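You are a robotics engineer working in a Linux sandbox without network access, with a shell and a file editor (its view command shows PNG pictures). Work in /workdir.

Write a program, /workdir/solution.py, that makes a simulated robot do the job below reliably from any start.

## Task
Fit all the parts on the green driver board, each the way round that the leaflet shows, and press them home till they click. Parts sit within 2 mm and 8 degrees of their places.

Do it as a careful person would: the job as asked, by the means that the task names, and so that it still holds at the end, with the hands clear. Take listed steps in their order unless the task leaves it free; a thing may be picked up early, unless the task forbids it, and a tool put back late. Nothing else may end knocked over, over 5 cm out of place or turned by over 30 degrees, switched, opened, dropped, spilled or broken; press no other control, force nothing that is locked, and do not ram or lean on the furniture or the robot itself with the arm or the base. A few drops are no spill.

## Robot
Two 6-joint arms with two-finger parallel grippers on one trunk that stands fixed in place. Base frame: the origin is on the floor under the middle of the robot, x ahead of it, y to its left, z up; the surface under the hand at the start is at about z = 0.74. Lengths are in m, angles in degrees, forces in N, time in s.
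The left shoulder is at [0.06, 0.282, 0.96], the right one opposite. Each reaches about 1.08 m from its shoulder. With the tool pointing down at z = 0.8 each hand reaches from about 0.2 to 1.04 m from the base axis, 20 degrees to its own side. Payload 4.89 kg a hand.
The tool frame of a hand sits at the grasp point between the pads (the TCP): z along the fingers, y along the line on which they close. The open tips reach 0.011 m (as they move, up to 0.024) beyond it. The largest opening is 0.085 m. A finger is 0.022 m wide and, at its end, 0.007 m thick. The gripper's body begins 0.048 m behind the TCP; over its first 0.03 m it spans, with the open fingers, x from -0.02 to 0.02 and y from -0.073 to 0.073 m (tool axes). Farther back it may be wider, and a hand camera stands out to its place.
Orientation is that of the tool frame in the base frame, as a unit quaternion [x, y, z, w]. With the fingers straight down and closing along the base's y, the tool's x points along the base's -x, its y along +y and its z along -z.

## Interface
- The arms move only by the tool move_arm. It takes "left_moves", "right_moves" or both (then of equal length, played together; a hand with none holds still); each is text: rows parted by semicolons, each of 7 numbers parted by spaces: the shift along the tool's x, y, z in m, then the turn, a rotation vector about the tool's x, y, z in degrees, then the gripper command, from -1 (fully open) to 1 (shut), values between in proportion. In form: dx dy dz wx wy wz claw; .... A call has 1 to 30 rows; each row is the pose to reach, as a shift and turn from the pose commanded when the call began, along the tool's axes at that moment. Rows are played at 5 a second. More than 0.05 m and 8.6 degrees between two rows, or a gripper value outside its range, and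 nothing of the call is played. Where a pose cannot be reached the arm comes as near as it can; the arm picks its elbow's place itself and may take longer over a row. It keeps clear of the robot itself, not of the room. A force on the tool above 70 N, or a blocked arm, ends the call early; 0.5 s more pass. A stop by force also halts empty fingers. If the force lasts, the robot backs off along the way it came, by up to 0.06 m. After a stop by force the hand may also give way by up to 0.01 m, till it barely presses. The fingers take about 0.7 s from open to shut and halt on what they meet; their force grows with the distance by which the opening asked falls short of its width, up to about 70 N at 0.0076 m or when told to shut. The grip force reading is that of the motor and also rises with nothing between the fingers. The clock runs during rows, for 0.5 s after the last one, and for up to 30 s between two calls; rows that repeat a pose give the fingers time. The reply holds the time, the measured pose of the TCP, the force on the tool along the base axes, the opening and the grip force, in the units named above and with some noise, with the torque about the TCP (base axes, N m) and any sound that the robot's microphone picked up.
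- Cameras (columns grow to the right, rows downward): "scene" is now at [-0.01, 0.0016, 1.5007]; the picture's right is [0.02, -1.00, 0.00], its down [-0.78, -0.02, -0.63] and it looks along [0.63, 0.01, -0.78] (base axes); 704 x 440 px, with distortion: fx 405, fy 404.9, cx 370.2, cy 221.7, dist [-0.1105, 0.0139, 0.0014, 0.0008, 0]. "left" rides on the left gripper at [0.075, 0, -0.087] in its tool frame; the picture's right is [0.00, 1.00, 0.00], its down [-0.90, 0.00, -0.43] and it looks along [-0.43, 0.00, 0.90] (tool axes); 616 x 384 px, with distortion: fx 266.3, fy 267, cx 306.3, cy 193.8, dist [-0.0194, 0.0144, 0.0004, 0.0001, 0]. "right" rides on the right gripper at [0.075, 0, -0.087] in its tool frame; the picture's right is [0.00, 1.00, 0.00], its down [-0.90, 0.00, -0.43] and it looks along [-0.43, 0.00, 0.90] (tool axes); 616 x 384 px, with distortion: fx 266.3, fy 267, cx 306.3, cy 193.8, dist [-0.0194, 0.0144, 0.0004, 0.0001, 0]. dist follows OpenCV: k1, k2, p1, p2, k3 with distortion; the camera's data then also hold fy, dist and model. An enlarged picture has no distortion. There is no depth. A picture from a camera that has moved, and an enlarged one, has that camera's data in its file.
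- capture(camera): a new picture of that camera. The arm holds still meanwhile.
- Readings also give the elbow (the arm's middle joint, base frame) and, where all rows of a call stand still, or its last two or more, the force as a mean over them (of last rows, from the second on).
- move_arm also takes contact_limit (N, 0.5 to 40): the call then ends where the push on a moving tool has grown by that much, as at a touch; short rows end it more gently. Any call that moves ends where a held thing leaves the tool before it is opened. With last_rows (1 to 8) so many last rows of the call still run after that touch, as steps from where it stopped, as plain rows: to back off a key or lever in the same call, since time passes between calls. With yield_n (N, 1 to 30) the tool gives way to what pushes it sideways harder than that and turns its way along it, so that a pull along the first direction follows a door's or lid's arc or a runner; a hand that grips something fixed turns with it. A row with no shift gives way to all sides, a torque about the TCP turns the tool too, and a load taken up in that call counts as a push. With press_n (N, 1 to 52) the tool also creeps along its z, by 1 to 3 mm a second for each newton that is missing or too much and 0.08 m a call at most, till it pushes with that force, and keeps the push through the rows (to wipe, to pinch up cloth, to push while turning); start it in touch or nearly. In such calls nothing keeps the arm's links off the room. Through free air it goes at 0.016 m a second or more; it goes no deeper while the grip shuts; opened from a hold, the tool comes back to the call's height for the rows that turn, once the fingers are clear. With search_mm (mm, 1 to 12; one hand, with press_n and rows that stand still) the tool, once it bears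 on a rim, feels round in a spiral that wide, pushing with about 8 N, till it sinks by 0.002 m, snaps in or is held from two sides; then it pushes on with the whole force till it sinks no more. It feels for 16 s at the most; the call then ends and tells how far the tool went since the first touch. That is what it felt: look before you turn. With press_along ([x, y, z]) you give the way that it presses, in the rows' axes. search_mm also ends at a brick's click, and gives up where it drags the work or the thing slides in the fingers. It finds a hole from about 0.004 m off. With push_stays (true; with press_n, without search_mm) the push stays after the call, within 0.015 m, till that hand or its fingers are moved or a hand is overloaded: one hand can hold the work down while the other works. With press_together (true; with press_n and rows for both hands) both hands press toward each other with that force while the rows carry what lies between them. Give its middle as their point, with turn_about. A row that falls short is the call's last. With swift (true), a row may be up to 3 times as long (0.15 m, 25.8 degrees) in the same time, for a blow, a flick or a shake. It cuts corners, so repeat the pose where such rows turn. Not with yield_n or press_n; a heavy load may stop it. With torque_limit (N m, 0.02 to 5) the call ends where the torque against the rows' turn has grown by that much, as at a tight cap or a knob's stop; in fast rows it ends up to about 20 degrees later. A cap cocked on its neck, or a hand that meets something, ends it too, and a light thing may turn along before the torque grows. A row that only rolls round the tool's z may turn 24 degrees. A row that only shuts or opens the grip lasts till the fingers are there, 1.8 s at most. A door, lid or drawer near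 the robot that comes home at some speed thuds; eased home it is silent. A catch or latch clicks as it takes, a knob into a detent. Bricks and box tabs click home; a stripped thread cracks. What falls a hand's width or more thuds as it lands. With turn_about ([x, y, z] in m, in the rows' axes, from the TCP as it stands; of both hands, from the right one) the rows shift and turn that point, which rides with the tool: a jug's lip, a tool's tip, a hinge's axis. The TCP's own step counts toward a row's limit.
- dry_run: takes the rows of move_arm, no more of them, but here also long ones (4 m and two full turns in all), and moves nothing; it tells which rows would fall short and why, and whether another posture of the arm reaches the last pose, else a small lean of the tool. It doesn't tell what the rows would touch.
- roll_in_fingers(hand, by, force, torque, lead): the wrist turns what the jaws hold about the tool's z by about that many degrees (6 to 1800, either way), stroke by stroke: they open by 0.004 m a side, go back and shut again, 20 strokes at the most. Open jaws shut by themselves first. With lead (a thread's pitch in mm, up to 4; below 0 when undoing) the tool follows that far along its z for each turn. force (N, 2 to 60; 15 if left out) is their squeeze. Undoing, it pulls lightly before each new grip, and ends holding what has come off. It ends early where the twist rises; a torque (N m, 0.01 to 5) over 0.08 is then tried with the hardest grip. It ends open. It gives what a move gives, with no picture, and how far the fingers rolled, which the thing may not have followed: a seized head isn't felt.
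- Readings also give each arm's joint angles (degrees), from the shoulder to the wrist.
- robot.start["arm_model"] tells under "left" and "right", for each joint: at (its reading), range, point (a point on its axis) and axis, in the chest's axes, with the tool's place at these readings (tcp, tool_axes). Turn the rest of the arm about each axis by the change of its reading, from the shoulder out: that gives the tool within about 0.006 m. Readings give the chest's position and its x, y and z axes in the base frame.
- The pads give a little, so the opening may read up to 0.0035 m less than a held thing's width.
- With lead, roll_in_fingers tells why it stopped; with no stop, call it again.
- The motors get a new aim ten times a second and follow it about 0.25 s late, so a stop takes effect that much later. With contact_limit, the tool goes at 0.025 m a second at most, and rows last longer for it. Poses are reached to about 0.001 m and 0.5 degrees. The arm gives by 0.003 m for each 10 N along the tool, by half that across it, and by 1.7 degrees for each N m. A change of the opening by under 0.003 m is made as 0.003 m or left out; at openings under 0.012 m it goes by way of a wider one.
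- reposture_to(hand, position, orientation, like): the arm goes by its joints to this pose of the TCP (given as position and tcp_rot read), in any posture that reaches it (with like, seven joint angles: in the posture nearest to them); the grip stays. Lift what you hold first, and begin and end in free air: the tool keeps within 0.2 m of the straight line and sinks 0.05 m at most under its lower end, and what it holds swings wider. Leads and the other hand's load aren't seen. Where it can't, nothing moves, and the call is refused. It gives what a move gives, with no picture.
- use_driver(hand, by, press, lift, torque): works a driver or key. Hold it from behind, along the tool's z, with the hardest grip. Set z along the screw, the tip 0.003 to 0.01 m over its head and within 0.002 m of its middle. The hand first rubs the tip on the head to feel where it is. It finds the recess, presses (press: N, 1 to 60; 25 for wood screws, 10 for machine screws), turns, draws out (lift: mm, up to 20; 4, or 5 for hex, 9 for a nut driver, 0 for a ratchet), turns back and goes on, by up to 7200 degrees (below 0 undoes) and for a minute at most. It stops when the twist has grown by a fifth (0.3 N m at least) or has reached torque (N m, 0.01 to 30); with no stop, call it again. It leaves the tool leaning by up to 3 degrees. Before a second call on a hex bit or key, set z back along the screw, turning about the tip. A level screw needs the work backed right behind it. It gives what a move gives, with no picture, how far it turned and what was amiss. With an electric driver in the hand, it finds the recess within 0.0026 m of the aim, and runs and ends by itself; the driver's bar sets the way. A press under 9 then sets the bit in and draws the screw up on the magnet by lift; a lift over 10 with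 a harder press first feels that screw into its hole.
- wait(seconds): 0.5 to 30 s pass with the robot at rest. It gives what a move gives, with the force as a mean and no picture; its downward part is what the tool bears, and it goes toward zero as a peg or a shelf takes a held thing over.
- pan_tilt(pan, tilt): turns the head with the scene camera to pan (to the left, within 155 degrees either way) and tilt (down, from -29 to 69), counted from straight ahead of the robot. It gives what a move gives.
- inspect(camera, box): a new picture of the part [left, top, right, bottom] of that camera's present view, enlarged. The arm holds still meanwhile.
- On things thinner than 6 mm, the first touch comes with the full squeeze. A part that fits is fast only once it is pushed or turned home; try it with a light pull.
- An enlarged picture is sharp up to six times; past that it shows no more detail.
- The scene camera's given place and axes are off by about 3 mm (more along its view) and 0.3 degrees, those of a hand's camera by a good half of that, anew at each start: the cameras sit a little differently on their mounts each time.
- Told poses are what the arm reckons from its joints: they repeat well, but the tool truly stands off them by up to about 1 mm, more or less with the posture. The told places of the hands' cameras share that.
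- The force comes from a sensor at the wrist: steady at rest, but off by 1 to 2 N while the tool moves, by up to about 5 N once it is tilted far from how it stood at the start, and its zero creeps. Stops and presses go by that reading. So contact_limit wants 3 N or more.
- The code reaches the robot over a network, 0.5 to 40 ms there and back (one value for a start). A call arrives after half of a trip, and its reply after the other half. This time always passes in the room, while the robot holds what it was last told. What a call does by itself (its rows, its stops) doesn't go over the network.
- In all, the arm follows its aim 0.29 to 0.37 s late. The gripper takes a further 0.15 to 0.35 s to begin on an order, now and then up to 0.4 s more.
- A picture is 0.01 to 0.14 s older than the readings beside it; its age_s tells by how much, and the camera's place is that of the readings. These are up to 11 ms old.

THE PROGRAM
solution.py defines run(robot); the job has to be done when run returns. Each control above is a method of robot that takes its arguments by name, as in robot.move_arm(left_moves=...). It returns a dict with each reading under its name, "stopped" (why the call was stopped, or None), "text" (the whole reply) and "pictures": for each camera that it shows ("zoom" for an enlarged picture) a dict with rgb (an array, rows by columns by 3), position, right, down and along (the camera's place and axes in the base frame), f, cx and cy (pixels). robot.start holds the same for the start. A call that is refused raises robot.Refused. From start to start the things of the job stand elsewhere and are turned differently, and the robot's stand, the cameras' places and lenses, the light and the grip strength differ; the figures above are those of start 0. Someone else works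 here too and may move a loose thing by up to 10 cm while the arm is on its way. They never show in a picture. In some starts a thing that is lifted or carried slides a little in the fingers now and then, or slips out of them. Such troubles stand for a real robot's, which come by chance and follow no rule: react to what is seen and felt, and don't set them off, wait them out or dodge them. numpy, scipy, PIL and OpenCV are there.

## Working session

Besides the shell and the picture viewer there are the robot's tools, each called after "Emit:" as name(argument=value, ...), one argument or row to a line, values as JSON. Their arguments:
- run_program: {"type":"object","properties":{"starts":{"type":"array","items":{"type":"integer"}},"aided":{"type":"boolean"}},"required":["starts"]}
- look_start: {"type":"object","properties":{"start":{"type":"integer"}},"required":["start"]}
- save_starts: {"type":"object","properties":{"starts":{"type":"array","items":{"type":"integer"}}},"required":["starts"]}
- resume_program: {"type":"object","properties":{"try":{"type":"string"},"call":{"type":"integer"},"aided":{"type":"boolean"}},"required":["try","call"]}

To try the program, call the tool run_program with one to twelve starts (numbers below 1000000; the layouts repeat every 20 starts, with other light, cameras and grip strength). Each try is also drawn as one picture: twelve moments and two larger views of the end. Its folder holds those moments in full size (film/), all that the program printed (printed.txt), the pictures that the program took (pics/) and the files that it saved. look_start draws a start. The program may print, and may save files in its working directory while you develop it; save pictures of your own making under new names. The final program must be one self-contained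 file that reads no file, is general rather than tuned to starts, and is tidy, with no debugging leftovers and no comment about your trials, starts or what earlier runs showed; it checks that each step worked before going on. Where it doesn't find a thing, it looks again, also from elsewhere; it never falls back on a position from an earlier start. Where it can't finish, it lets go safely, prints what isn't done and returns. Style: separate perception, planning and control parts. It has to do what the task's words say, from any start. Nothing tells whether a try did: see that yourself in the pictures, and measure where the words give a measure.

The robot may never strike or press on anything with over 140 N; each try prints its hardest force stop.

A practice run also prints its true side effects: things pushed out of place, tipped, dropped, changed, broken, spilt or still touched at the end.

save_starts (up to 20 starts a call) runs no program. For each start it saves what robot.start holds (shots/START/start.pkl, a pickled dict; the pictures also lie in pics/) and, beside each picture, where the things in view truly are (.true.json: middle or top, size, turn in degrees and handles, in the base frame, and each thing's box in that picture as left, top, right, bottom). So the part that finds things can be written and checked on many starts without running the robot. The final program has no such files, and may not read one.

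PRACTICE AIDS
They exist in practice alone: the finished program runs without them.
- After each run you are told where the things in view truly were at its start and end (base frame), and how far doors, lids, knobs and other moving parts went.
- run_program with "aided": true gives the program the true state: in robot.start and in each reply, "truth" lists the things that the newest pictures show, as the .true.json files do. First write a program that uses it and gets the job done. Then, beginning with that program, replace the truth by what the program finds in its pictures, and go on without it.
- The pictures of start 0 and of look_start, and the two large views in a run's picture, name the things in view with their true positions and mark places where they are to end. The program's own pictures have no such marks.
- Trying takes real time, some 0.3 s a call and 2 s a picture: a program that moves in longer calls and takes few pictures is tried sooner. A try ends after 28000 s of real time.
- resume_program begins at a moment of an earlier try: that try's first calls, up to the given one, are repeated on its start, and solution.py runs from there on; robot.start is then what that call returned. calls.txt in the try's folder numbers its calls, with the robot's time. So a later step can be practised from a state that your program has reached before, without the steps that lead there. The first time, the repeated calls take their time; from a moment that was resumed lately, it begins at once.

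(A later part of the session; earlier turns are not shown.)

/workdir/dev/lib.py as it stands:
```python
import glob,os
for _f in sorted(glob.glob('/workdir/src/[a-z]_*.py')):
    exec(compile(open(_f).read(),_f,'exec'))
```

View /workdir/start0/pics/000_scene.png

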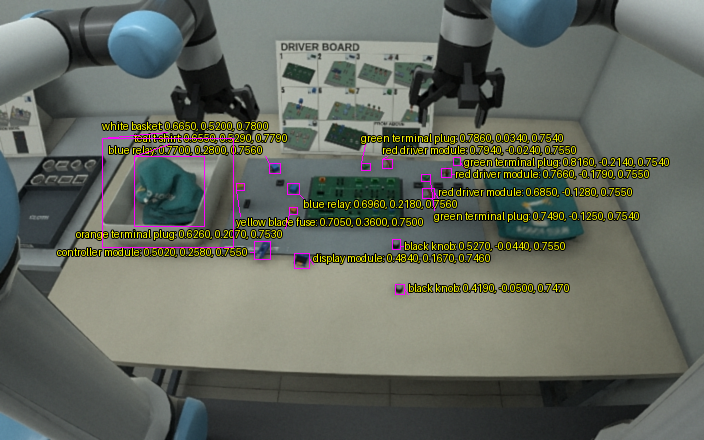

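```bash
cd /workdir; cat dev/x2.py dev/x1.py dev/t21.py dev/t16.py dev/t18.py dev/lg.sh dev/sh.py; ls runs/010_start8 | head -150; nproc
```

```text
def truth(job,name):
    r=job.arms['left'].robot.capture(camera=job.last)
    return [(t.get('middle'),t.get('turn')) for t in r['truth'] if name in str(t.get('name',''))] if isinstance(r['truth'],list) else str(r['truth'])[:300]
def run(robot):
    job=Job(robot); job.set_up()
    c=job.board[:3,3]+(0,0,36)
    for side in ('right','left'):
        arm=job.use(side); arm.opening=85; ch=job.chains[side]; views=[]; tools=[]
        for roll,tilt in ((150,0),(90,0),(30,0),(-30,0),(-90,0),(-150,0),(0,40),(0,-35)):
            tool=ch.tool(c+(0,0,95),-Z,roll)
            if tilt: tool=about(c,turn(Y,tilt))@upright_tool(*c+(0,0,95))
            job.travel(arm,tool@shift(-15,0,0))
            views.append(arm.look(c,230)); tools.append(arm.pose)
        _save('cal_'+side,None,None,views,tools=tools,board=job.board,fix=arm.camera_fix)
    arm=job.use('left')
    base=upright_tool(*c+(0,0,80)); job.travel(arm,base)
    rng=np.random.default_rng(0)
    for i in range(5):
        t=shift(rng.normal(0,[2,2,5]))@base; out=[]
        for k in range(3):
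            arm.go(t); out.append(_diff(t,arm.pose))
        arm.play([arm.pose]); out.append(_diff(t,arm.pose))
        print('move',out)
    for kind,seat in ((CONTROLLER,SEATS[0]),(DISPLAY,SEATS[4])):
        thing=job.find(kind)
        move=plan_move(job.chains,job.terrain(thing),job.board,kind,thing.pose,seat)
        print('tip z in part',apply(move.grip,(0,0,tip_reach(move.hold.width))))
        if thing.pose[2,2]<0.99: continue
        arm=job.use(move.side); job.last=move.side; w=move.hold.width
        pose=about(thing.middle,align(thing.pose[:3,2],Z))@thing.pose
        pose[2,3]=job.board[2,3]+(8 if pose[2,3]-job.board[2,3]>4 else 0)
        for tipz,short in ((2,3),(2,99),(4.5,3),(4.5,99),(6.5,1.5),(6.5,3),(6.5,99),(8,3),(8,99)):
            grip=move.grip.copy(); grip[:3,:3]=np.round(grip[:3,:3]); grip[2,3]=tipz+tip_reach(w)
            arm.opening=w+6
            job.travel(arm,shift(28*Z)@pose@grip)
            seen=confirm(kind,pose,arm.look(apply(pose,kind.shape.middle),80))
            if seen is None: break
            z=pose[2,3]; pose=about(apply(seen,kind.shape.middle),align(seen[:3,2],Z))@seen; pose[2,3]=z
            arm.lower(pose@grip); arm.go(pose@grip)
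            arm.set_opening(max(0,w-short)); g=arm.gap; f=arm.force; st=arm.reply['stopped']; at=arm.pose
            arm.rise(6); g2=arm.gap
            held,q=find_in_hand(kind,inverse(grip),arm.pose,arm.look(apply(pose,kind.shape.middle),80,()))
            print('TRY',kind.name,tipz,short,'gap',_r(g),_r(g2),'F',_r(f),arm.reply[arm.side+'_gripper_force'],st and st[:90])
            arm.lower(shift(-0.3*Z)@at); arm.set_opening(w+6); arm.rise(28)
def run(robot):
    L=Arm(robot,'left'); R=Arm(robot,'right'); log=[]
    B=shift(660,55,740)@turn(Z,-90)
    L.go(tool_at((400,450,1050)))
    R.go(tool_at((380,-200,800))); calibrate(R)
    for A,O in ((R,L),(L,R)):
        if A is L:
            R.go(shift(0,0,150)@R.pose); R.go(tool_at((400,-450,1050))); L.go(tool_at((360,120,800))); calibrate(L)
        A.go(shift(0,0,100)@A.pose)
        T=[(52,-42,35),(8,8,33),(48,45,33),(160,55,14)] if A is R else [(-66,-42,33),(2,-42,33),(-63,8,33),(-63,50,33),(-200,55,14),(-270,-15,14)]
        for t in T:
            p=apply(B,t)
            for yaw,tilt in ((0,0),(60,-25),(-60,-25)):
                A.go(aim(A,p,175,yaw,tilt)); log.append((t,A.side,pack(A.look(p,85))))
        A.go(shift(0,0,60)@A.pose)
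    A=L; A.opening=0
    for t in ((-20,-25,28),(-66,-34.4,34),(8,52,34),(52,-42,45),(-40,28,28),(-200,62,16),(-200,-100,8),(0,-250,0)):
        p=apply(B,t); A.go(tool_at((*p[:2],860))); A.go(tool_at(p+[0,0,24.2+10]))
        A.go(tool_at(p+[0,0,24.2-8]),step=2,contact_limit=3); print(t,(A.pose[2,3]-740-24.2).round(2),A.force); A.go(tool_at((*p[:2],860)))
    pickle.dump(log,open('log.pkl','wb'))
from t18 import *
import time
for run in sys.argv[1:]:
  for side,n in (('left',3),('right',4)):
    d=load(glob.glob(f'../runs/{run}/d*cal_{side}.pkl')[0]); sh=board_shape([]); f=load(glob.glob(f'../runs/{run}/d00{n}_fix.pkl')[0])
    raw=[Layer(v.rgb,v.camera@inverse(d['fix']),v.f,v.centre,v.covers) for v in d['views']]
    for sel in ((0,2,4),(1,3,5)):
        t=time.process_time(); fix,off,b=calibrate(d['fix'],f['tool'],f['views'],d['board'],[raw[i] for i in sel])
        P=np.array([fit_pose(sh,b,[Layer(v.rgb,v.camera@fix,v.f,v.centre,v.covers)],((0.7,5,2),(0.35,5,4)),(10,10,10,.1,.1,2))[:3,3] for v in raw[:6]])
        print(run,side,fix[:3,3].round(2),turn_between(np.eye(4),fix).round(2),'off',off[:2,3].round(2),b[:3,3].round(2),'res',(P-b[:3,3]).mean(0).round(2),P.std(0).round(2),round(time.process_time()-t,1))
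    if side=='left':
      for g in sorted(glob.glob(f'../runs/{run}/d*rec_*.pkl')):
        r=load(g); vs=[Layer(v.rgb,v.camera@inverse(d['fix'])@fix,v.f,v.centre,v.covers) for v in r['views']]
        k,p,q=recognise([K[r['kind']]],vs,r['guess']); print('   ',k.name,p[:3,3].round(1),p[2,:3].round(2),round(q,2))
from util import *
import pickle,time,sys
P={}
for f in ('poses0','poses1'): P.update(pickle.load(open(f'../tmp/{f}.pkl','rb')))
K={k.name:k for k in KINDS}
for s in map(int,sys.argv[1:]):
    st=pickle.load(open(f'../shots/{s}/start.pkl','rb'))
    chains={side:Chain(st,side) for side in ('left','right')}
    c,parts=P[s]
    c=np.array(c); c=c*1000 if c[0]<5 else c
    board=shift(c[0],c[1],740)@turn(Z,-90)
    things=[Thing(K[n].colour,apply(p,K[n].shape.points),K[n],p) for n,p,q in parts]
    fitted=[]
    print('start',s,c)
    for seat in SEATS:
        th=next((t for t in things if t.kind is seat.kind),None)
        if th is None: print('missing',seat.kind.name); continue
        things.remove(th); pose=th.pose
        low=min(apply(pose, so.points)[:, 2].min() - so.rounding for so in th.kind.solids)
        for i in range(4):
            t=time.process_time(); T=Terrain(board,fitted,things); t1=time.process_time()
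            m=plan_move(chains,T,board,th.kind,pose,seat); t2=time.process_time()
            print(f'{seat.kind.name:12s}',np.round(apply(inverse(board),apply(pose,th.kind.shape.middle))),'low %.1f'%(low-740),'up',pose[2,:3].round(2),None if m is None else (m.side,'seat' if m.seats else 'table',m.hold.width,'lean',round(lean_of(pose@m.grip)),round(lean_of(m.target@m.grip)),m.target[2,:3].round(2),round(m.cost,2)),'%.1f %.1f'%(t1-t,t2-t1))
            if m is None or m.seats: break
            pose=m.target
        fitted.append(seat)
from util import *
import pickle,glob,sys,re
K={k.name:k for k in KINDS}
def load(f):
    d=pickle.load(open(f,'rb')); d['views']=[Layer(v['rgb'].astype(np.float32),v['camera'],v['f'],v['centre'],v['covers']) for v in d['views']]; return d
def bundle(items,fixslack=(4,4,6,0.4,0.4,0.4),stages=((0.7,7,4),(0.35,5,3),(0.12,5,4)),fscale=0):
    # items: [shape,pose,views,slack]
    fix=np.eye(4); n=len(items); N=6*n+6
    scale=np.array([1]*3+[np.pi/180]*3)
    stiff=np.diag(np.hstack([1/(np.array(it[3])*scale)**2 for it in items]+[1/(np.array(fixslack)*scale)**2])); moved=np.zeros(N)
    for grain,reach,rounds in stages:
        for _ in range(rounds):
            S,O,W=[],[],[]
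            for i,(shape,pose,views,_) in enumerate(items):
                c=apply(pose,shape.middle)
                for v in views:
                    l=v.at_grain(grain,c); l.camera=v.told@fix
                    e=find_edges(shape,pose,l,reach,grain<0.3)
                    if e is None: continue
                    s,o=edge_slopes(e,l,c); sc,_=edge_slopes(e,l,l.camera[:3,3])
                    row=np.zeros((len(o),N)); row[:,6*i:6*i+6]=s; row[:,-6:]=-sc@np.kron(np.eye(2),l.camera[:3,:3])
                    S.append(row);O.append(o);W.append(e.strengths)
            S,O,W=np.vstack(S),np.hstack(O),np.hstack(W); step=np.zeros(N)
            for spread in grain*np.array([reach,reach/2,2,1.5]):
                t=W/(1+((O-S@step)/spread)**2)/(6*grain)**2
                step=np.linalg.solve(S.T@(S*t[:,None])+stiff,S.T@(O*t)-stiff@moved)
            moved+=step
            for i,it in enumerate(items):
                s=step[6*i:6*i+6]; it[1]=shift(s[:3])@about(apply(it[1],it[0].middle),turn(s[3:],np.degrees(np.linalg.norm(s[3:]))))@it[1]
            s=step[-6:]; fix=fix@shift(s[:3])@turn(s[3:],np.degrees(np.linalg.norm(s[3:])))
    return fix
if __name__=='__main__':
  run=sys.argv[1]
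  items=[]
  for n in sys.argv[2:]:
    d=load(glob.glob(f'../runs/{run}/d{int(n):03d}*.pkl')[0])
    for v in d['views']: v.told=v.camera.copy()
    items.append([K[d['kind']].shape,d['pose'],d['views'],(20,20,20,40,40,40)])
  fix=bundle(items); print(fix[:3,3].round(2),turn_between(np.eye(4),fix).round(2))
  for it in items:
    for v in it[2]:
        for l in v._reduced.values(): l.camera=v.told@fix
    print(apply(it[1],it[0].middle).round(1),it[1][2,:3].round(2),np.round(rate_pose(it[0],it[1],it[2]),2))
#!/bin/bash
grep -v "reply {'stops so far': '[^']*'}$" $1/log.txt | sed -e "s/'stops so far': '[^']*'//; s/'stopped': None,\? \?//; s/stopped in row.*asked.*/TOUCH/; s/{}//; s/; the commanded pose.*//" | grep -v "reply {" | grep "^ *[0-9]" | cut -c1-${2:-170}
import sys,glob,cv2,numpy as np
# usage: sh.py run cols width d001 d002 ...
run,cols,w=sys.argv[1],int(sys.argv[2]),int(sys.argv[3]); tiles=[]
for n in sys.argv[4:]:
    r=run
    if ':' in n: r,n=n.split(':'); r=glob.glob(f'/workdir/runs/{r}')[0]
    else: r=glob.glob(f'/workdir/runs/{run}')[0]
    for f in sorted(glob.glob(f'{r}/d{int(n):03d}*.jpg')):
        im=cv2.imread(f)
        for i in range(im.shape[1]//616):
            t=cv2.resize(im[:,616*i:616*i+616],(w,w*385//616),interpolation=cv2.INTER_AREA); cv2.putText(t,f.split('/')[-2][4:]+' '+f.split('/')[-1][:-4],(3,14),0,0.5,(0,255,255),1); tiles.append(t)
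while len(tiles)%cols: tiles.append(tiles[0]*0)
cv2.imwrite('/workdir/tmp/a.png',np.vstack([np.hstack(tiles[i:i+cols]) for i in range(0,len(tiles),cols)]))
calls.txt
d001_board.jpg
d001_board.pkl
d002_survey.jpg
d002_survey.pkl
d003_fix.jpg
d003_fix.pkl
d004_fix.jpg
d004_fix.pkl
d005_rec_controller.jpg
d005_rec_controller.pkl
d006_conf_controller.jpg
d006_conf_controller.pkl
d007_rec_controller.jpg
d007_rec_controller.pkl
d008_rec_display.jpg
d008_rec_display.pkl
d009_rec_relay.jpg
d009_rec_relay.pkl
d010_rec_relay.jpg
d010_rec_relay.pkl
d011_survey.jpg
d011_survey.pkl
d012_rec_controller.jpg
d012_rec_controller.pkl
d013_conf_controller.jpg
d013_conf_controller.pkl
d014_rec_controller.jpg
d014_rec_controller.pkl
d015_conf_controller.jpg
d015_conf_controller.pkl
d016_rec_controller.jpg
d016_rec_controller.pkl
d017_conf_controller.jpg
d017_conf_controller.pkl
d018_rec_controller.jpg
d018_rec_controller.pkl
d019_conf_controller.jpg
d019_conf_controller.pkl
d020_rec_controller.jpg
d020_rec_controller.pkl
d021_conf_controller.jpg
d021_conf_controller.pkl
d022_rec_driver.jpg
d022_rec_driver.pkl
d023_conf_driver.jpg
d023_conf_driver.pkl
d024_held_driver.jpg
d024_held_driver.pkl
d025_reg.jpg
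d025_reg.pkl
d026_rec_driver.jpg
d026_rec_driver.pkl
d027_conf_driver.jpg
d027_conf_driver.pkl
d028_held_driver.jpg
d028_held_driver.pkl
d029_conf_driver.jpg
d029_conf_driver.pkl
d030_held_driver.jpg
d030_held_driver.pkl
d031_conf_driver.jpg
d031_conf_driver.pkl
d032_held_driver.jpg
d032_held_driver.pkl
d033_reg.jpg
d033_reg.pkl
d034_rec_driver.jpg
d034_rec_driver.pkl
d035_conf_driver.jpg
d035_conf_driver.pkl
d036_held_driver.jpg
d036_held_driver.pkl
d037_conf_driver.jpg
d037_conf_driver.pkl
d038_held_driver.jpg
d038_held_driver.pkl
d039_reg.jpg
d039_reg.pkl
d040_conf_display.jpg
d040_conf_display.pkl
d041_held_display.jpg
d041_held_display.pkl
d042_reg.jpg
d042_reg.pkl
d043_rec_orangeplug.jpg
d043_rec_orangeplug.pkl
d044_conf_relay.jpg
d044_conf_relay.pkl
d045_held_relay.jpg
d045_held_relay.pkl
d046_rec_fuse.jpg
d046_rec_fuse.pkl
d047_conf_fuse.jpg
d047_conf_fuse.pkl
d048_held_fuse.jpg
d048_held_fuse.pkl
d049_reg.jpg
d049_reg.pkl
d050_rec_greenplug.jpg
d050_rec_greenplug.pkl
d051_conf_greenplug.jpg
d051_conf_greenplug.pkl
d052_held_greenplug.jpg
d052_held_greenplug.pkl
d053_conf_greenplug.jpg
d053_conf_greenplug.pkl
d054_rec_greenplug.jpg
d054_rec_greenplug.pkl
d055_conf_greenplug.jpg
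d055_conf_greenplug.pkl
d056_held_greenplug.jpg
d056_held_greenplug.pkl
d057_conf_greenplug.jpg
d057_conf_greenplug.pkl
d058_held_greenplug.jpg
d058_held_greenplug.pkl
d059_conf_greenplug.jpg
d059_conf_greenplug.pkl
d060_held_greenplug.jpg
d060_held_greenplug.pkl
d061_reg.jpg
d061_reg.pkl
d062_rec_greenplug.jpg
d062_rec_greenplug.pkl
d063_conf_greenplug.jpg
d063_conf_greenplug.pkl
d064_held_greenplug.jpg
d064_held_greenplug.pkl
d065_conf_greenplug.jpg
d065_conf_greenplug.pkl
d066_held_greenplug.jpg
d066_held_greenplug.pkl
d067_conf_greenplug.jpg
d067_conf_greenplug.pkl
d068_held_greenplug.jpg
d068_held_greenplug.pkl
d069_reg.jpg
d069_reg.pkl
d070_survey.jpg
d070_survey.pkl
d071_rec_greenplug.jpg
d071_rec_greenplug.pkl
d072_conf_greenplug.jpg
d072_conf_greenplug.pkl
d073_held_greenplug.jpg
d073_held_greenplug.pkl
d074_conf_greenplug.jpg
d074_conf_greenplug.pkl
d075_held_greenplug.jpg
2
```

```bash
cd /workdir; dev/lg.sh runs/010_start0 150 | head -190
```

```text
   3.0 board [658.8, 55.5, 741.7] d001 1.0
  11.2 things 13 [(5, -151.0, -34.0, 20), (3, 187.0, 27.0, 23), (1, 105.0, -241.0, 21), (2, -160.0, 35.0, 27), (2, -111.0, -176.0, 42), (2, -202.0, -1
  17.0 fix 0.92 [0.29, 1.18, 0.58] d003
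  21.2   lower [-0.1, 0.0, 7.8] [-0.7, 0.0, 0.0] touch
  22.3 table left 739.8
  28.6 fix 0.64 [-0.41, -0.46, 1.35] d004
  30.2 fix 0.62 [-0.26, -0.48, 1.63] d005
  32.5 fix 0.65 [-0.28, -0.6, 2.02] d006
  36.8   lower [0.0, 0.0, 7.8] [-0.2, 0.1, 0.8] touch
  37.9 table right 739.8
  49.1 recognise controller q 0.63 at [502.3, 258.2, 755.4] off [1.5, 0.6, -1.6] up [0.0, 0.0, 1.0] d007 3.6
  49.1 PLAN controller CONTROLLER ('left', 'seat', 'w', 18, 'lean', 0.0, 0.0, 'cam', -0.0, 'up', [0.0, 0.0, 1.0], 'to', [617.0, 122.0, 770.0], 'cost',
  56.1   confirm (([0.36, 0.18, -0.07], [0.0, 0.1, 0.1]), 0.77) d008
  58.9   lower [-0.12, 0.42, 0.02] [-0.2, 0.0, 0.4] 
  60.6   STOP left stopped in row 1 (left hand): the force on the tool passed its limit at 70 N (the readings are from after the stop)
  60.6   opening 0 0.0 59.9 [-3.0, 0.1, 4.0]
  62.1   STOP left stopped in row 1 (left hand): the force on the tool passed its limit at 70 N (the readings are from after the stop)
  62.1   opening 30 26.8 2.1 [-0.4, 0.2, -0.4]
  68.0 recognise controller q 0.47 at [493.4, 256.3, 753.9] off [-7.3, -1.3, -3.1] up [0.27, -0.14, 0.95] d009 3.5
  68.0 PLAN controller CONTROLLER ('left', 'seat', 'w', 18, 'lean', 18.0, 0.0, 'cam', -0.3, 'up', [0.0, 0.0, 1.0], 'to', [617.0, 122.0, 770.0], 'cost'
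  75.6   confirm (([-1.12, -0.11, -0.04], [0.1, -0.3, 1.1]), 0.71) d010
  78.4   lower [-0.69, 0.05, 0.7] [-0.3, -0.2, -0.2] 
  80.0   opening 0 0.0 59.6 [-4.2, 0.2, 5.8]
  81.9   opening 30 30.1 0.1 [-1.2, -0.4, -0.7]
  88.0 recognise controller q 0.51 at [493.5, 256.7, 754.3] off [-7.3, -0.9, -2.7] up [0.28, -0.11, 0.95] d011 3.4
  88.0 PLAN controller CONTROLLER ('left', 'seat', 'w', 18, 'lean', 17.0, 0.0, 'cam', -0.3, 'up', [0.0, 0.0, 1.0], 'to', [617.0, 122.0, 770.0], 'cost'
  95.5   confirm (([-1.3, -0.3, -0.05], [-0.0, -0.3, 1.0]), 0.66) d012
  98.2   lower [-0.56, 0.3, 0.37] [-0.3, 0.4, 0.2] 
  99.9   opening 0 0.0 60.2 [-3.9, -0.5, 5.6]
 101.8   opening 30 30.1 0.1 [-0.2, -0.2, -0.4]
 107.9 recognise controller q 0.51 at [493.1, 257.0, 754.0] off [-7.6, -0.6, -3.0] up [0.27, -0.11, 0.96] d013 3.2
 107.9 PLAN controller CONTROLLER ('left', 'seat', 'w', 18, 'lean', 17.0, 0.0, 'cam', -0.3, 'up', [0.0, 0.0, 1.0], 'to', [617.0, 122.0, 770.0], 'cost'
 115.2   confirm (([-1.09, -0.21, -0.04], [0.0, -0.3, 1.0]), 0.68) d014
 117.9   lower [-0.06, -0.49, -0.34] [-0.7, -0.1, 0.3] 
 119.4   opening 0 0.0 59.3 [-3.7, -2.2, 6.1]
 121.2   opening 30 30.1 0.1 [-0.9, -0.2, -0.2]
 127.4 recognise controller q 0.49 at [493.5, 258.4, 753.6] off [-7.3, 0.8, -3.4] up [0.34, -0.26, 0.91] d015 2.9
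 127.4 PLAN controller CONTROLLER ('right', 'seat', 'w', 18, 'lean', 25.0, 0.0, 'cam', -0.3, 'up', [0.0, 0.0, 1.0], 'to', [617.0, 122.0, 770.0], 'cost
 140.3   confirm (([0.65, -0.37, -0.09], [-0.1, 0.1, 0.3]), 0.65) d016
 143.0   lower [0.01, 0.31, 0.67] [0.9, 0.2, -0.7] 
 145.0   STOP right stopped in row 1 (right hand): the held thing left the tool
 145.0   opening 0 0.0 56.3 [0.7, 0.2, 0.4]
 146.5   opening 30 30.1 0.2 [1.5, 0.3, -0.8]
 159.5 recognise controller q 0.53 at [493.5, 257.4, 752.9] off [-7.2, -0.2, -4.1] up [0.32, -0.28, 0.9] d017 3.0
 159.5 PLAN controller CONTROLLER ('right', 'seat', 'w', 18, 'lean', 25.0, 0.0, 'cam', -0.3, 'up', [0.0, 0.0, 1.0], 'to', [617.0, 122.0, 770.0], 'cost
 172.8   confirm (([0.94, -0.13, -0.07], [0.0, 0.1, 0.2]), 0.69) d018
 175.5   lower [0.21, -0.43, -0.25] [1.3, 0.3, -0.9] 
 176.8   opening 0 18.0 69.2 [0.9, 0.7, -0.7]
 182.5   in hand ([1.4, -0.48, 0.26], [-0.1, 1.9, -0.1]) 0.57 d019
 182.5   board ([1.16, -1.65, -0.54], [0.0, 0.0, -0.1]) 0.83 d020
 186.1   lower [0.0, 0.13, 6.48] [0.6, 0.3, 0.4] touch
 186.1    lowered 6.48 [0.   0.13 6.48] [0.6 0.3 0.4] TOUCH
 188.3    press 10 [0.   0.23 6.28] [-1.8 -1.7 10.1] 18.0 
 190.6    press 20 [-0.1   0.83  5.88] [-4.  -2.9 19.8] 18.0 
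 192.8    press 30 [0.2  1.33 1.48] [-6.3 -3.9 29.6] 18.0 {'heard': 'snap', }
 195.1    press 40 [0.3  1.23 1.28] [-9.4 -7.  39.7] 18.0 
 197.3    press 50 [0.4  1.13 0.98] [-12.9  -9.9  51.5] 18.0 
 199.4   opening 24 23.9 0.1 [0.4, 0.4, -0.1]
 206.7 recognise driver q 0.76 at [766.1, -179.7, 755.7] off [1.5, -1.0, -1.3] up [0.96, -0.01, -0.27] d021 1.1
 206.7 PLAN driver BASE ('right', 'table', 'w', 20.6, 'lean', 36.0, 58.0, 'cam', -0.6, 'up', [0.21, 0.0, 0.98], 'to', [444.0, -158.0, 741.0], 'cost', 
 213.8   confirm (([-0.12, -0.72, -0.1], [-0.0, -0.3, 0.4]), 0.87) d022
 216.6   lower [0.19, 0.42, 0.25] [1.5, 1.2, 0.4] 
 218.0   opening 0 20.9 69.4 [1.3, 1.2, 0.4]
 222.3   in hand ([1.08, -0.28, 0.46], [-0.1, -0.9, -0.0]) 0.61 d023
 224.5   lower [0.48, 0.17, 1.92] [-1.0, -2.0, 0.3] touch
 226.2   opening 26.6 26.5 0.0 [-1.0, -2.2, -0.2]
 227.3 PLAN driver BASE ('right', 'seat', 'w', 8.8, 'lean', 0.0, 0.0, 'cam', -0.0, 'up', [0.0, 0.0, 1.0], 'to', [668.0, 46.0, 770.0], 'cost', 0.47) 0.
 231.7   confirm (([-0.1, -3.08, -0.02], [0.0, -0.1, -0.3]), 0.67) d024
 234.4   lower [-0.47, -0.38, 0.36] [-0.1, 0.0, -0.9] 
 235.8   opening 0 8.8 69.6 [0.2, -0.1, -0.4]
 239.1   in hand ([-0.03, 0.08, -0.06], [-0.0, -0.2, 0.0]) 0.46 d025
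 239.1   board ([1.14, 1.29, -1.09], [0.0, 0.0, -0.2]) 0.71 d026
 242.9   lower [0.06, -0.24, 5.64] [0.7, -0.4, -1.0] touch
 242.9    lowered 5.64 [ 0.06 -0.24  5.64] [ 0.7 -0.4 -1. ] TOUCH
 245.1    press 10 [ 0.16 -0.04  5.14] [-3.5 -5.2 11.5] 8.8 
 247.4    press 20 [ 0.16 -0.04  5.14] [-5.4 -6.6 19.6] 8.8 
 249.7    press 30 [0.06 0.16 5.04] [-8.4 -8.2 29.4] 8.8 
 251.9    press 40 [-0.04  0.26  4.94] [-11.1 -10.1  39.8] 8.8 
 254.2    press 50 [ 0.46  0.06 -3.26] [-10.3 -11.2  49.8] 9.2 {'heard': 'snap', }
 256.2   opening 14.8 14.4 0.1 [0.0, 0.0, -0.4]
 262.8 recognise driver q 0.65 at [794.1, -24.4, 756.0] off [-0.3, 2.7, -1.0] up [0.96, 0.0, -0.29] d027 1.1
 262.8 PLAN driver SHOULDER ('right', 'table', 'w', 20.6, 'lean', 32.0, 63.0, 'cam', -0.5, 'up', [0.21, 0.0, 0.98], 'to', [445.0, -156.0, 741.0], 'cos
 272.1   confirm (([0.22, -0.29, -0.11], [0.1, -0.0, 0.3]), 0.87) d028
 274.8   lower [0.21, 0.34, -0.04] [2.1, 0.6, -0.3] 
 276.3   opening 0 20.9 69.9 [2.1, 0.8, -0.4]
 281.0   in hand ([1.2, -0.25, 0.54], [-0.0, -0.9, -0.0]) 0.56 d029
 283.0   lower [-0.45, -0.34, 2.29] [-1.5, -2.5, 0.1] touch
 284.3   opening 26.6 26.5 0.0 [-1.1, -2.4, -0.4]
 285.3 PLAN driver SHOULDER ('right', 'seat', 'w', 8.8, 'lean', 0.0, 0.0, 'cam', -0.0, 'up', [0.0, 0.0, 1.0], 'to', [669.0, 7.0, 770.0], 'cost', 0.44)
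 290.0   confirm (([0.06, -1.87, -0.03], [0.0, -0.0, -0.3]), 0.67) d030
 292.7   lower [-0.24, -0.41, -0.14] [0.2, 0.1, -0.2] 
 294.1   opening 0 8.8 69.5 [0.5, -0.1, 0.1]
 297.4   in hand ([-0.24, 0.14, 0.05], [-0.0, -0.3, 0.1]) 0.5 d031
 297.4   board ([0.47, 0.18, -1.02], [0.0, -0.0, 0.2]) 0.67 d032
 301.0   lower [0.11, -0.12, 5.96] [0.8, 0.1, -0.2] touch
 301.0    lowered 5.96 [ 0.11 -0.12  5.96] [ 0.8  0.1 -0.2] TOUCH
 303.2    press 10 [0.11 0.08 5.86] [-2.7 -4.2 10. ] 8.8 
 305.5    press 20 [0.01 0.08 5.86] [-5.4 -5.9 20.5] 8.8 
 307.7    press 30 [0.01 0.08 5.76] [-7.8 -7.2 30.7] 8.8 
 310.0    press 40 [-0.09  0.08  5.66] [-10.8  -6.8  40.3] 8.8 
 312.2    press 50 [ 0.31  0.08 -2.64] [-10.5  -8.   49.6] 8.8 {'heard': 'snap', }
 314.3   opening 14.8 14.4 0.1 [0.1, -0.1, -0.4]
 320.9 recognise driver q 0.8 at [685.7, -128.2, 756.0] off [-0.2, 3.0, -1.0] up [0.96, 0.01, -0.28] d033 1.1
 320.9 PLAN driver ELBOW ('right', 'table', 'w', 20.6, 'lean', 31.0, 63.0, 'cam', -0.5, 'up', [0.21, 0.0, 0.98], 'to', [446.0, -156.0, 741.0], 'cost',
 324.1   confirm (([-0.09, -0.52, -0.11], [0.1, -0.0, 0.2]), 0.88) d034
 326.8   lower [0.01, 0.12, 0.18] [1.9, 0.9, -0.2] 
 328.1   opening 0 20.9 70.0 [1.8, 1.0, -0.1]
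 332.6   in hand ([0.88, -0.34, 0.49], [-0.1, -0.7, -0.0]) 0.58 d035
 334.5   lower [0.29, -0.12, 2.19] [-0.8, -2.2, 0.1] touch
 335.5   opening 26.6 26.5 0.1 [-1.0, -2.1, 0.0]
 336.6 PLAN driver ELBOW ('right', 'seat', 'w', 8.8, 'lean', 0.0, 0.0, 'cam', -0.0, 'up', [0.0, 0.0, 1.0], 'to', [669.0, -33.0, 770.0], 'cost', 0.42) 
 341.0   confirm (([-0.22, -2.48, -0.03], [0.1, -0.0, -0.1]), 0.66) d036
 343.7   lower [-0.37, -0.04, -0.24] [0.0, 0.1, -0.4] 
 345.2   opening 0 9.2 69.9 [0.1, 0.1, -0.4]
 348.3   in hand ([-0.07, 0.35, 0.12], [-0.0, -0.8, 0.1]) 0.5 d037
 348.3   board ([0.01, 0.2, -0.75], [0.0, -0.0, -0.1]) 0.65 d038
 352.0   lower [0.67, 0.19, 6.24] [0.0, -0.1, 0.7] touch
 352.0    lowered 6.24 [0.67 0.19 6.24] [ 0.  -0.1  0.7] TOUCH
 354.3    press 10 [0.67 0.29 6.14] [-2.2 -1.4  8.2] 8.8 
 356.5    press 20 [0.67 0.19 6.14] [-3.  -2.4 20.3] 8.8 
 358.8    press 30 [0.67 0.19 6.04] [-6.1 -4.  30.7] 8.8 
 361.0    press 40 [0.67 0.19 5.74] [-11.   -5.6  39.6] 8.8 
 363.3    press 50 [ 0.67  0.19 -2.96] [-12.9  -6.5  48.5] 8.8 {'heard': 'snap', }
 366.0   opening 14.8 14.4 0.0 [0.2, -0.3, 0.1]
 378.7 recognise display q 0.64 at [484.9, 167.0, 745.9] off [1.9, 0.8, -3.1] up [-0.01, -0.05, 1.0] d039 2.4
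 378.7 PLAN display DISPLAY ('left', 'seat', 'w', 27.9, 'lean', 3.0, 0.0, 'cam', 0.0, 'up', [0.0, 0.0, 1.0], 'to', [620.0, 54.0, 770.0], 'cost', 0.46)
 384.7   confirm (([0.19, 0.43, -0.11], [-0.1, 0.2, 0.3]), 0.6) d040
 387.5   lower [-0.28, 0.44, 0.51] [-0.3, 0.6, -0.4] 
 388.9   opening 0 28.1 70.1 [-0.3, 0.5, 0.7]
 391.6   in hand ([-0.18, 0.27, 0.09], [-0.2, -2.4, 0.3]) 0.57 d041
 391.6   board ([0.12, 0.5, -0.58], [-0.0, 0.0, 0.3]) 0.77 d042
 395.3   lower [-0.28, -1.0, 5.89] [-0.5, 1.0, -0.1] touch
 395.3    lowered 5.89 [-0.28 -1.    5.89] [-0.5  1.  -0.1] TOUCH
 397.6    press 10 [-0.18 -0.7   5.29] [-2.9  1.7  9.4] 28.1 
 399.8    press 20 [-0.08 -0.6   5.19] [-4.7  2.6 18.3] 28.1 
 402.1    press 30 [ 0.02 -0.6   5.09] [-7.1  4.8 29.2] 28.1 
 404.3    press 40 [ 0.12 -0.2   3.89] [-10.9   5.7  39.2] 28.1 
 406.6    press 50 [ 0.22 -0.3   3.79] [-12.6   6.6  49.6] 28.1 
 408.7   opening 33.9 33.7 0.0 [-0.3, 0.1, 0.4]
 415.3 recognise relay q 0.69 at [697.2, 218.3, 756.4] off [3.5, 2.7, -0.6] up [1.0, -0.0, -0.01] d043 2.8
 415.3 PLAN relay RELAYS, far ('left', 'table', 'w', 19, 'lean', 30.0, 60.0, 'cam', -0.5, 'up', [0.0, 0.0, 1.0], 'to', [447.0, 196.0, 740.0], 'cost', 
 426.1   confirm (([-1.16, -0.66, -0.14], [-0.2, -0.0, 0.4]), 0.89) d044
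 428.9   lower [-0.32, -0.37, 0.15] [-0.1, 0.0, 0.5] 
 430.1   opening 0 18.7 69.4 [-0.1, 0.3, 1.2]
 434.4   in hand ([-0.81, -0.09, -0.0], [0.0, 1.7, -0.0]) 0.42 d045
 436.5   lower [0.21, 0.47, 2.25] [-1.8, -0.1, -1.2] touch
 438.2   opening 25 24.5 0.1 [-1.5, -0.2, -1.5]
 439.3 PLAN relay RELAYS, far ('left', 'seat', 'w', 15.6, 'lean', 0.0, 0.0, 'cam', -0.0, 'up', [0.0, 0.0, 1.0], 'to', [710.0, 96.0, 770.0], 'cost', 0.
 454.5   confirm (([0.01, -1.77, -0.1], [0.0, 0.1, 0.1]), 0.9) d046
 457.2   lower [-0.22, 0.09, 0.63] [0.1, 0.5, -0.3] 
 458.7   opening 0 15.7 69.3 [-0.2, 0.4, -0.1]
 460.5   STOP left stopped in row 7 (left hand): the held thing left the tool
 460.5   travel failed left ([-142.85, 53.38, 10.3], [0.1, 0.3, -0.4]) [14.6, 25.2, 0.0, 109.4, 134.1, 90.0, -165.7]  [10.0, -340.0]
 467.2 recognise relay q 0.69 at [771.0, 280.5, 756.2] off [0.6, 5.5, -0.8] up [1.0, -0.0, -0.03] d047 3.0
 467.2 PLAN relay RELAYS, far ('left', 'table', 'w', 19, 'lean', 2.0, 0.0, 'cam', 0.0, 'up', [1.0, 0.0, 0.0], 'to', [441.0, 277.0, 748.0], 'cost', 0.7
 472.9   confirm (([0.04, 0.04, -0.06], [-0.3, -0.2, -0.1]), 0.92) d048
 475.6   lower [-0.93, 0.28, -0.63] [-0.6, 0.2, 0.1] 
 477.1   opening 0 18.7 69.6 [-0.5, -0.1, 0.4]
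 480.4   in hand ([-0.17, 0.38, 0.4], [0.0, -1.5, 0.1]) 0.79 d049
 482.4   lower [0.17, -0.61, 2.18] [-1.0, 0.0, -0.4] touch
 484.1   opening 25 25.6 0.0 [-0.7, -0.1, -0.9]
 485.2 PLAN relay RELAYS, far ('left', 'table', 'w', 19, 'lean', 40.0, 50.0, 'cam', -0.6, 'up', [0.0, 0.0, 1.0], 'to', [447.0, 266.0, 740.0], 'cost', 
 493.8   confirm (([-1.65, -0.02, -0.0], [-0.1, -0.1, -0.1]), 0.99) d050
 496.5   lower [-0.3, -0.7, 0.13] [-0.2, -0.1, -0.9] 
 498.0   opening 0 18.7 69.5 [0.1, 0.6, -0.5]
 502.3   in hand ([-0.7, 0.05, -0.09], [0.0, 0.9, 0.0]) 0.42 d051
 504.4   lower [-0.41, 0.25, 1.75] [-1.3, -0.8, -1.1] touch
 505.6   opening 25 24.5 0.0 [-1.6, -0.8, -1.2]
 506.7 PLAN relay RELAYS, far ('left', 'seat', 'w', 15.6, 'lean', 0.0, 0.0, 'cam', 0.0, 'up', [0.0, 0.0, 1.0], 'to', [710.0, 96.0, 770.0], 'cost', 0.4
 511.6   confirm (([0.14, -0.12, -0.09], [0.0, -0.1, -0.2]), 0.9) d052
 514.3   lower [-0.32, -0.03, -0.27] [-0.8, 0.1, -1.0] 
 515.8   opening 0 15.7 70.1 [-1.0, 0.1, -0.8]
 519.3   in hand ([-0.11, -0.13, 0.31], [-0.0, -1.2, 0.0]) 0.57 d053
 519.3   board ([0.03, 0.08, -0.27], [-0.0, -0.0, -0.1]) 0.83 d054
 523.1   lower [0.45, -0.44, 5.68] [0.2, 0.5, -1.0] touch
 523.1    lowered 5.68 [ 0.45 -0.44  5.68] [ 0.2  0.5 -1. ] TOUCH
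 525.4    press 10 [ 0.65 -0.54  5.08] [-2.4 -0.8  9.3] 15.7 
 527.6    press 20 [ 0.65 -0.54  5.08] [-5.4 -0.2 19.2] 15.7 
 529.9    press 30 [ 0.65 -0.64  4.98] [-8.3  0.6 29.8] 15.7 
 532.1    press 40 [ 0.55 -0.74  4.88] [-11.5   1.7  40.3] 15.7 
 534.4    press 50 [ 0.55 -0.74  4.88] [-14.8   3.3  50.7] 15.7 
 536.5   opening 21.6 22.0 0.1 [-0.2, 0.5, -0.5]
 547.3 things 7 [(5, -151.0, -36.0, 21), (2, -129.0, -192.0, 27), (4, 181.0, 86.0, 23), (6, -303.0, 45.0, 23), (4, 268.0, 149.0, 24), (4, 23.0, 123.0,
 555.7 recognise relay q 0.62 at [469.1, 185.4, 751.9] off [-0.5, -0.7, 3.1] up [-0.03, -0.07, 1.0] d056 2.5
 555.7 PLAN relay RELAYS, near ('left', 'seat', 'w', 15.6, 'lean', 4.0, 0.0, 'cam', 0.1, 'up', [0.0, 0.0, 1.0], 'to', [670.0, 96.0, 770.0], 'cost', 0.
 572.7   confirm (([0.15, -1.21, -0.05], [0.1, 0.0, 1.4]), 0.69) d057
 575.4   lower [0.43, 0.14, -0.14] [-0.2, -0.2, -0.8] 
 576.9   opening 0 15.7 69.6 [-0.4, 0.1, -1.0]
 579.7   in hand ([-0.19, 0.08, 0.15], [0.0, -0.6, -0.0]) 0.48 d058
 579.7   board ([-0.47, -1.48, -0.39], [0.0, -0.0, 0.2]) 0.54 d059
```

```bash
cd /workdir; ls runs/010_start0/film runs/010_start0/*.png; tail -5 runs/010_start0/calls.txt | cut -c1-300; wc -l runs/010_start0/calls.txt; awk '{print $2}' runs/010_start0/calls.txt | sort | uniq -c | sort -rn | head; head -5 runs/010_start0/calls.txt | cut -c1-200
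```

```text
runs/010_start0/film.png

runs/010_start0/film:
00_0s.png
01_35s.png
02_76s.png
03_102s.png
04_153s.png
05_218s.png
06_305s.png
07_429s.png
08_597s.png
09_702s.png
10_822s.png
11_920s.png
495 914.0 s move_arm
496 915.1 s move_arm
497 915.1 s inspect
498 919.4 s move_arm
499 920.5 s move_arm
499 runs/010_start0/calls.txt
      3 28.6
      3 17.0
      2 95.5
      2 915.1
      2 9.2
      2 895.8
      2 889.3
      2 883.6
      2 880.2
      2 877.2
1 1.7 s move_arm
2 1.7 s inspect
3 3.0 s move_arm
4 3.0 s inspect
5 5.8 s move_arm
```

```bash
cd /workdir; ls runs/010_start0 runs/010_start8 | grep -E "survey.jpg|reg.jpg|:" | tr '\n' ' '; cat dev/t22.py; cat dev/util.py; python dev/sh.py 010_start0 2 800 2
```

```text
runs/010_start0: d002_survey.jpg d020_reg.jpg d026_reg.jpg d032_reg.jpg d038_reg.jpg d042_reg.jpg d054_reg.jpg d055_survey.jpg d059_reg.jpg d066_reg.jpg d072_reg.jpg d075_survey.jpg d082_reg.jpg d086_reg.jpg d090_reg.jpg runs/010_start8: d002_survey.jpg d011_survey.jpg d025_reg.jpg d033_reg.jpg d039_reg.jpg d042_reg.jpg d049_reg.jpg d061_reg.jpg d069_reg.jpg d070_survey.jpg d076_reg.jpg d083_reg.jpg d087_reg.jpg d088_survey.jpg d089_survey.jpg d093_reg.jpg from t18 import *
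def stats(v,m):
    m=cv2.erode(np.uint8(m&v.seen),np.ones((5,5)))>0
    if m.sum()<200: return ''
    h,s,val=cv2.split(cv2.cvtColor(v.rgb,cv2.COLOR_RGB2HSV))
    return ' '.join(str(np.percentile(a[m],(3,50,97)).round(k).tolist()) for a,k in ((h.astype(float),0),(s.astype(float),2),(val.astype(float),0)))
for f in sorted(glob.glob('../runs/010*/d*reg.pkl'))[1::3]+sorted(glob.glob('../runs/012*/d*cal*.pkl')):
    d=load(f); sh=board_shape([SEATS[i] for i in d.get('fitted',[])]); v=d['views'][0]
    c,_=draw(sh,d['pose'] if d['pose'] is not None else d['board'],v); col=np.where(c<0,-1,sh.colours[c])
    print(f[8:26],'L',stats(v,col==LACQUER),' G',stats(v,col==GREEN))
for f in sorted(glob.glob('../runs/010*/d*conf_green*.pkl'))[::2]:
    d=load(f); sh=GREEN_PLUG.shape; v=d['views'][0]
    c,_=draw(sh,d['pose'],v); col=np.where(c<0,-1,sh.colours[c]); print(f[8:26],stats(v,col==GREEN))
from lib import *
import json
def view_of(pic,fix=np.eye(4),bal=(1,1,1)):
    cam=frame(pic['right'],pic['down'],pic['along'],np.array(pic['position'])*1000)
    u,_,vt=np.linalg.svd(cam[:3,:3]); cam[:3,:3]=u@vt
    return Layer(cv2.GaussianBlur(pic['rgb'].astype(np.float32)*np.float32(bal),(0,0),0.7),cam@fix,pic['f'],(pic['cx']-OFF,pic['cy']-OFF))
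OFF=0.0
def view_file(f,**k):
    pic=json.load(open(f[:-4]+'.json')); pic['rgb']=cv2.imread(f)[:,:,::-1]; return view_of(pic,**k)
def overlay(shape,pose,view,crop=None,size=None,txt='',gain=None):
    im=view.rgb[:,:,::-1]; im=np.clip(255*(im/max(np.percentile(im,99.5),100))**0.8,0,255).astype(np.uint8).copy()
    if pose is not None:
        o=outline_points(shape,pose,view,True)
        if o is not None:
            for p in o[1]: cv2.circle(im,(int(p[0]*16),int(p[1]*16)),14,(255,0,255),-1,cv2.LINE_AA,4)
    if crop:
        c=view.project(apply(pose,shape.middle)) if pose is not None else view.size/2
        im=cv2.getRectSubPix(im,(crop,crop),(float(c[0]),float(c[1])))
    im=im[::-1,::-1].copy()
    if size: im=cv2.resize(im,(size,size*im.shape[0]//im.shape[1]),interpolation=cv2.INTER_AREA)
    cv2.putText(im,txt,(3,14),0,0.45,(0,255,255),1); return im
def sheet(ims,cols,out):
    ims=list(ims)
    while len(ims)%cols: ims.append(ims[0]*0)
    cv2.imwrite(out,np.vstack([np.hstack(ims[i:i+cols]) for i in range(0,len(ims),cols)]))
def atts(ups,n=24): return [turn(Z,a)@align(u,Z) for u in ups for a in np.arange(n)*360/n]
AX=[Z,-Z,X,-X,Y,-Y]
def unpack(d):
    v=Layer(d['rgb'].astype(np.float32),d['camera'],d['f'],d['centre']); v.tool=d.get('tool'); v.gap=d.get('gap'); return v
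```

View /workdir/tmp/a.png

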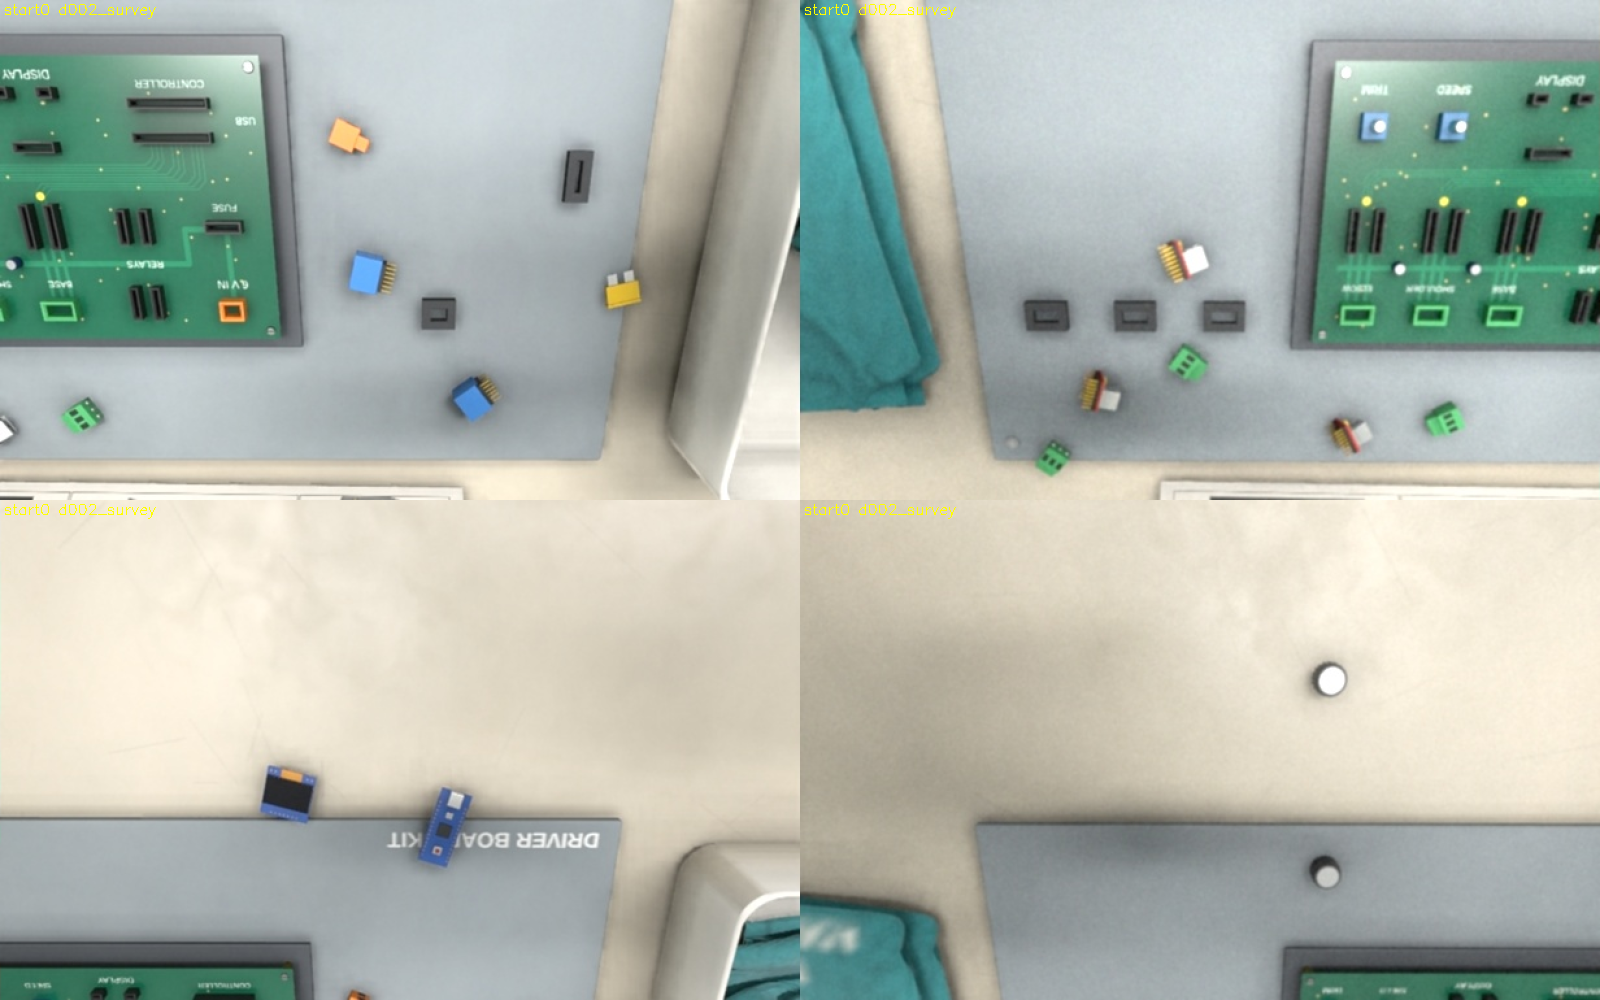

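```bash
cd /workdir; python - <<'E'
import cv2,numpy as np
ims=[cv2.imread(f'runs/{f}')[:, :1232] for f in ('010_start8/d089_survey.jpg','010_start8/d070_survey.jpg','010_start0/d075_survey.jpg')]
cv2.imwrite('tmp/a.png',np.vstack(ims))
E
```

```text
(no output)
```

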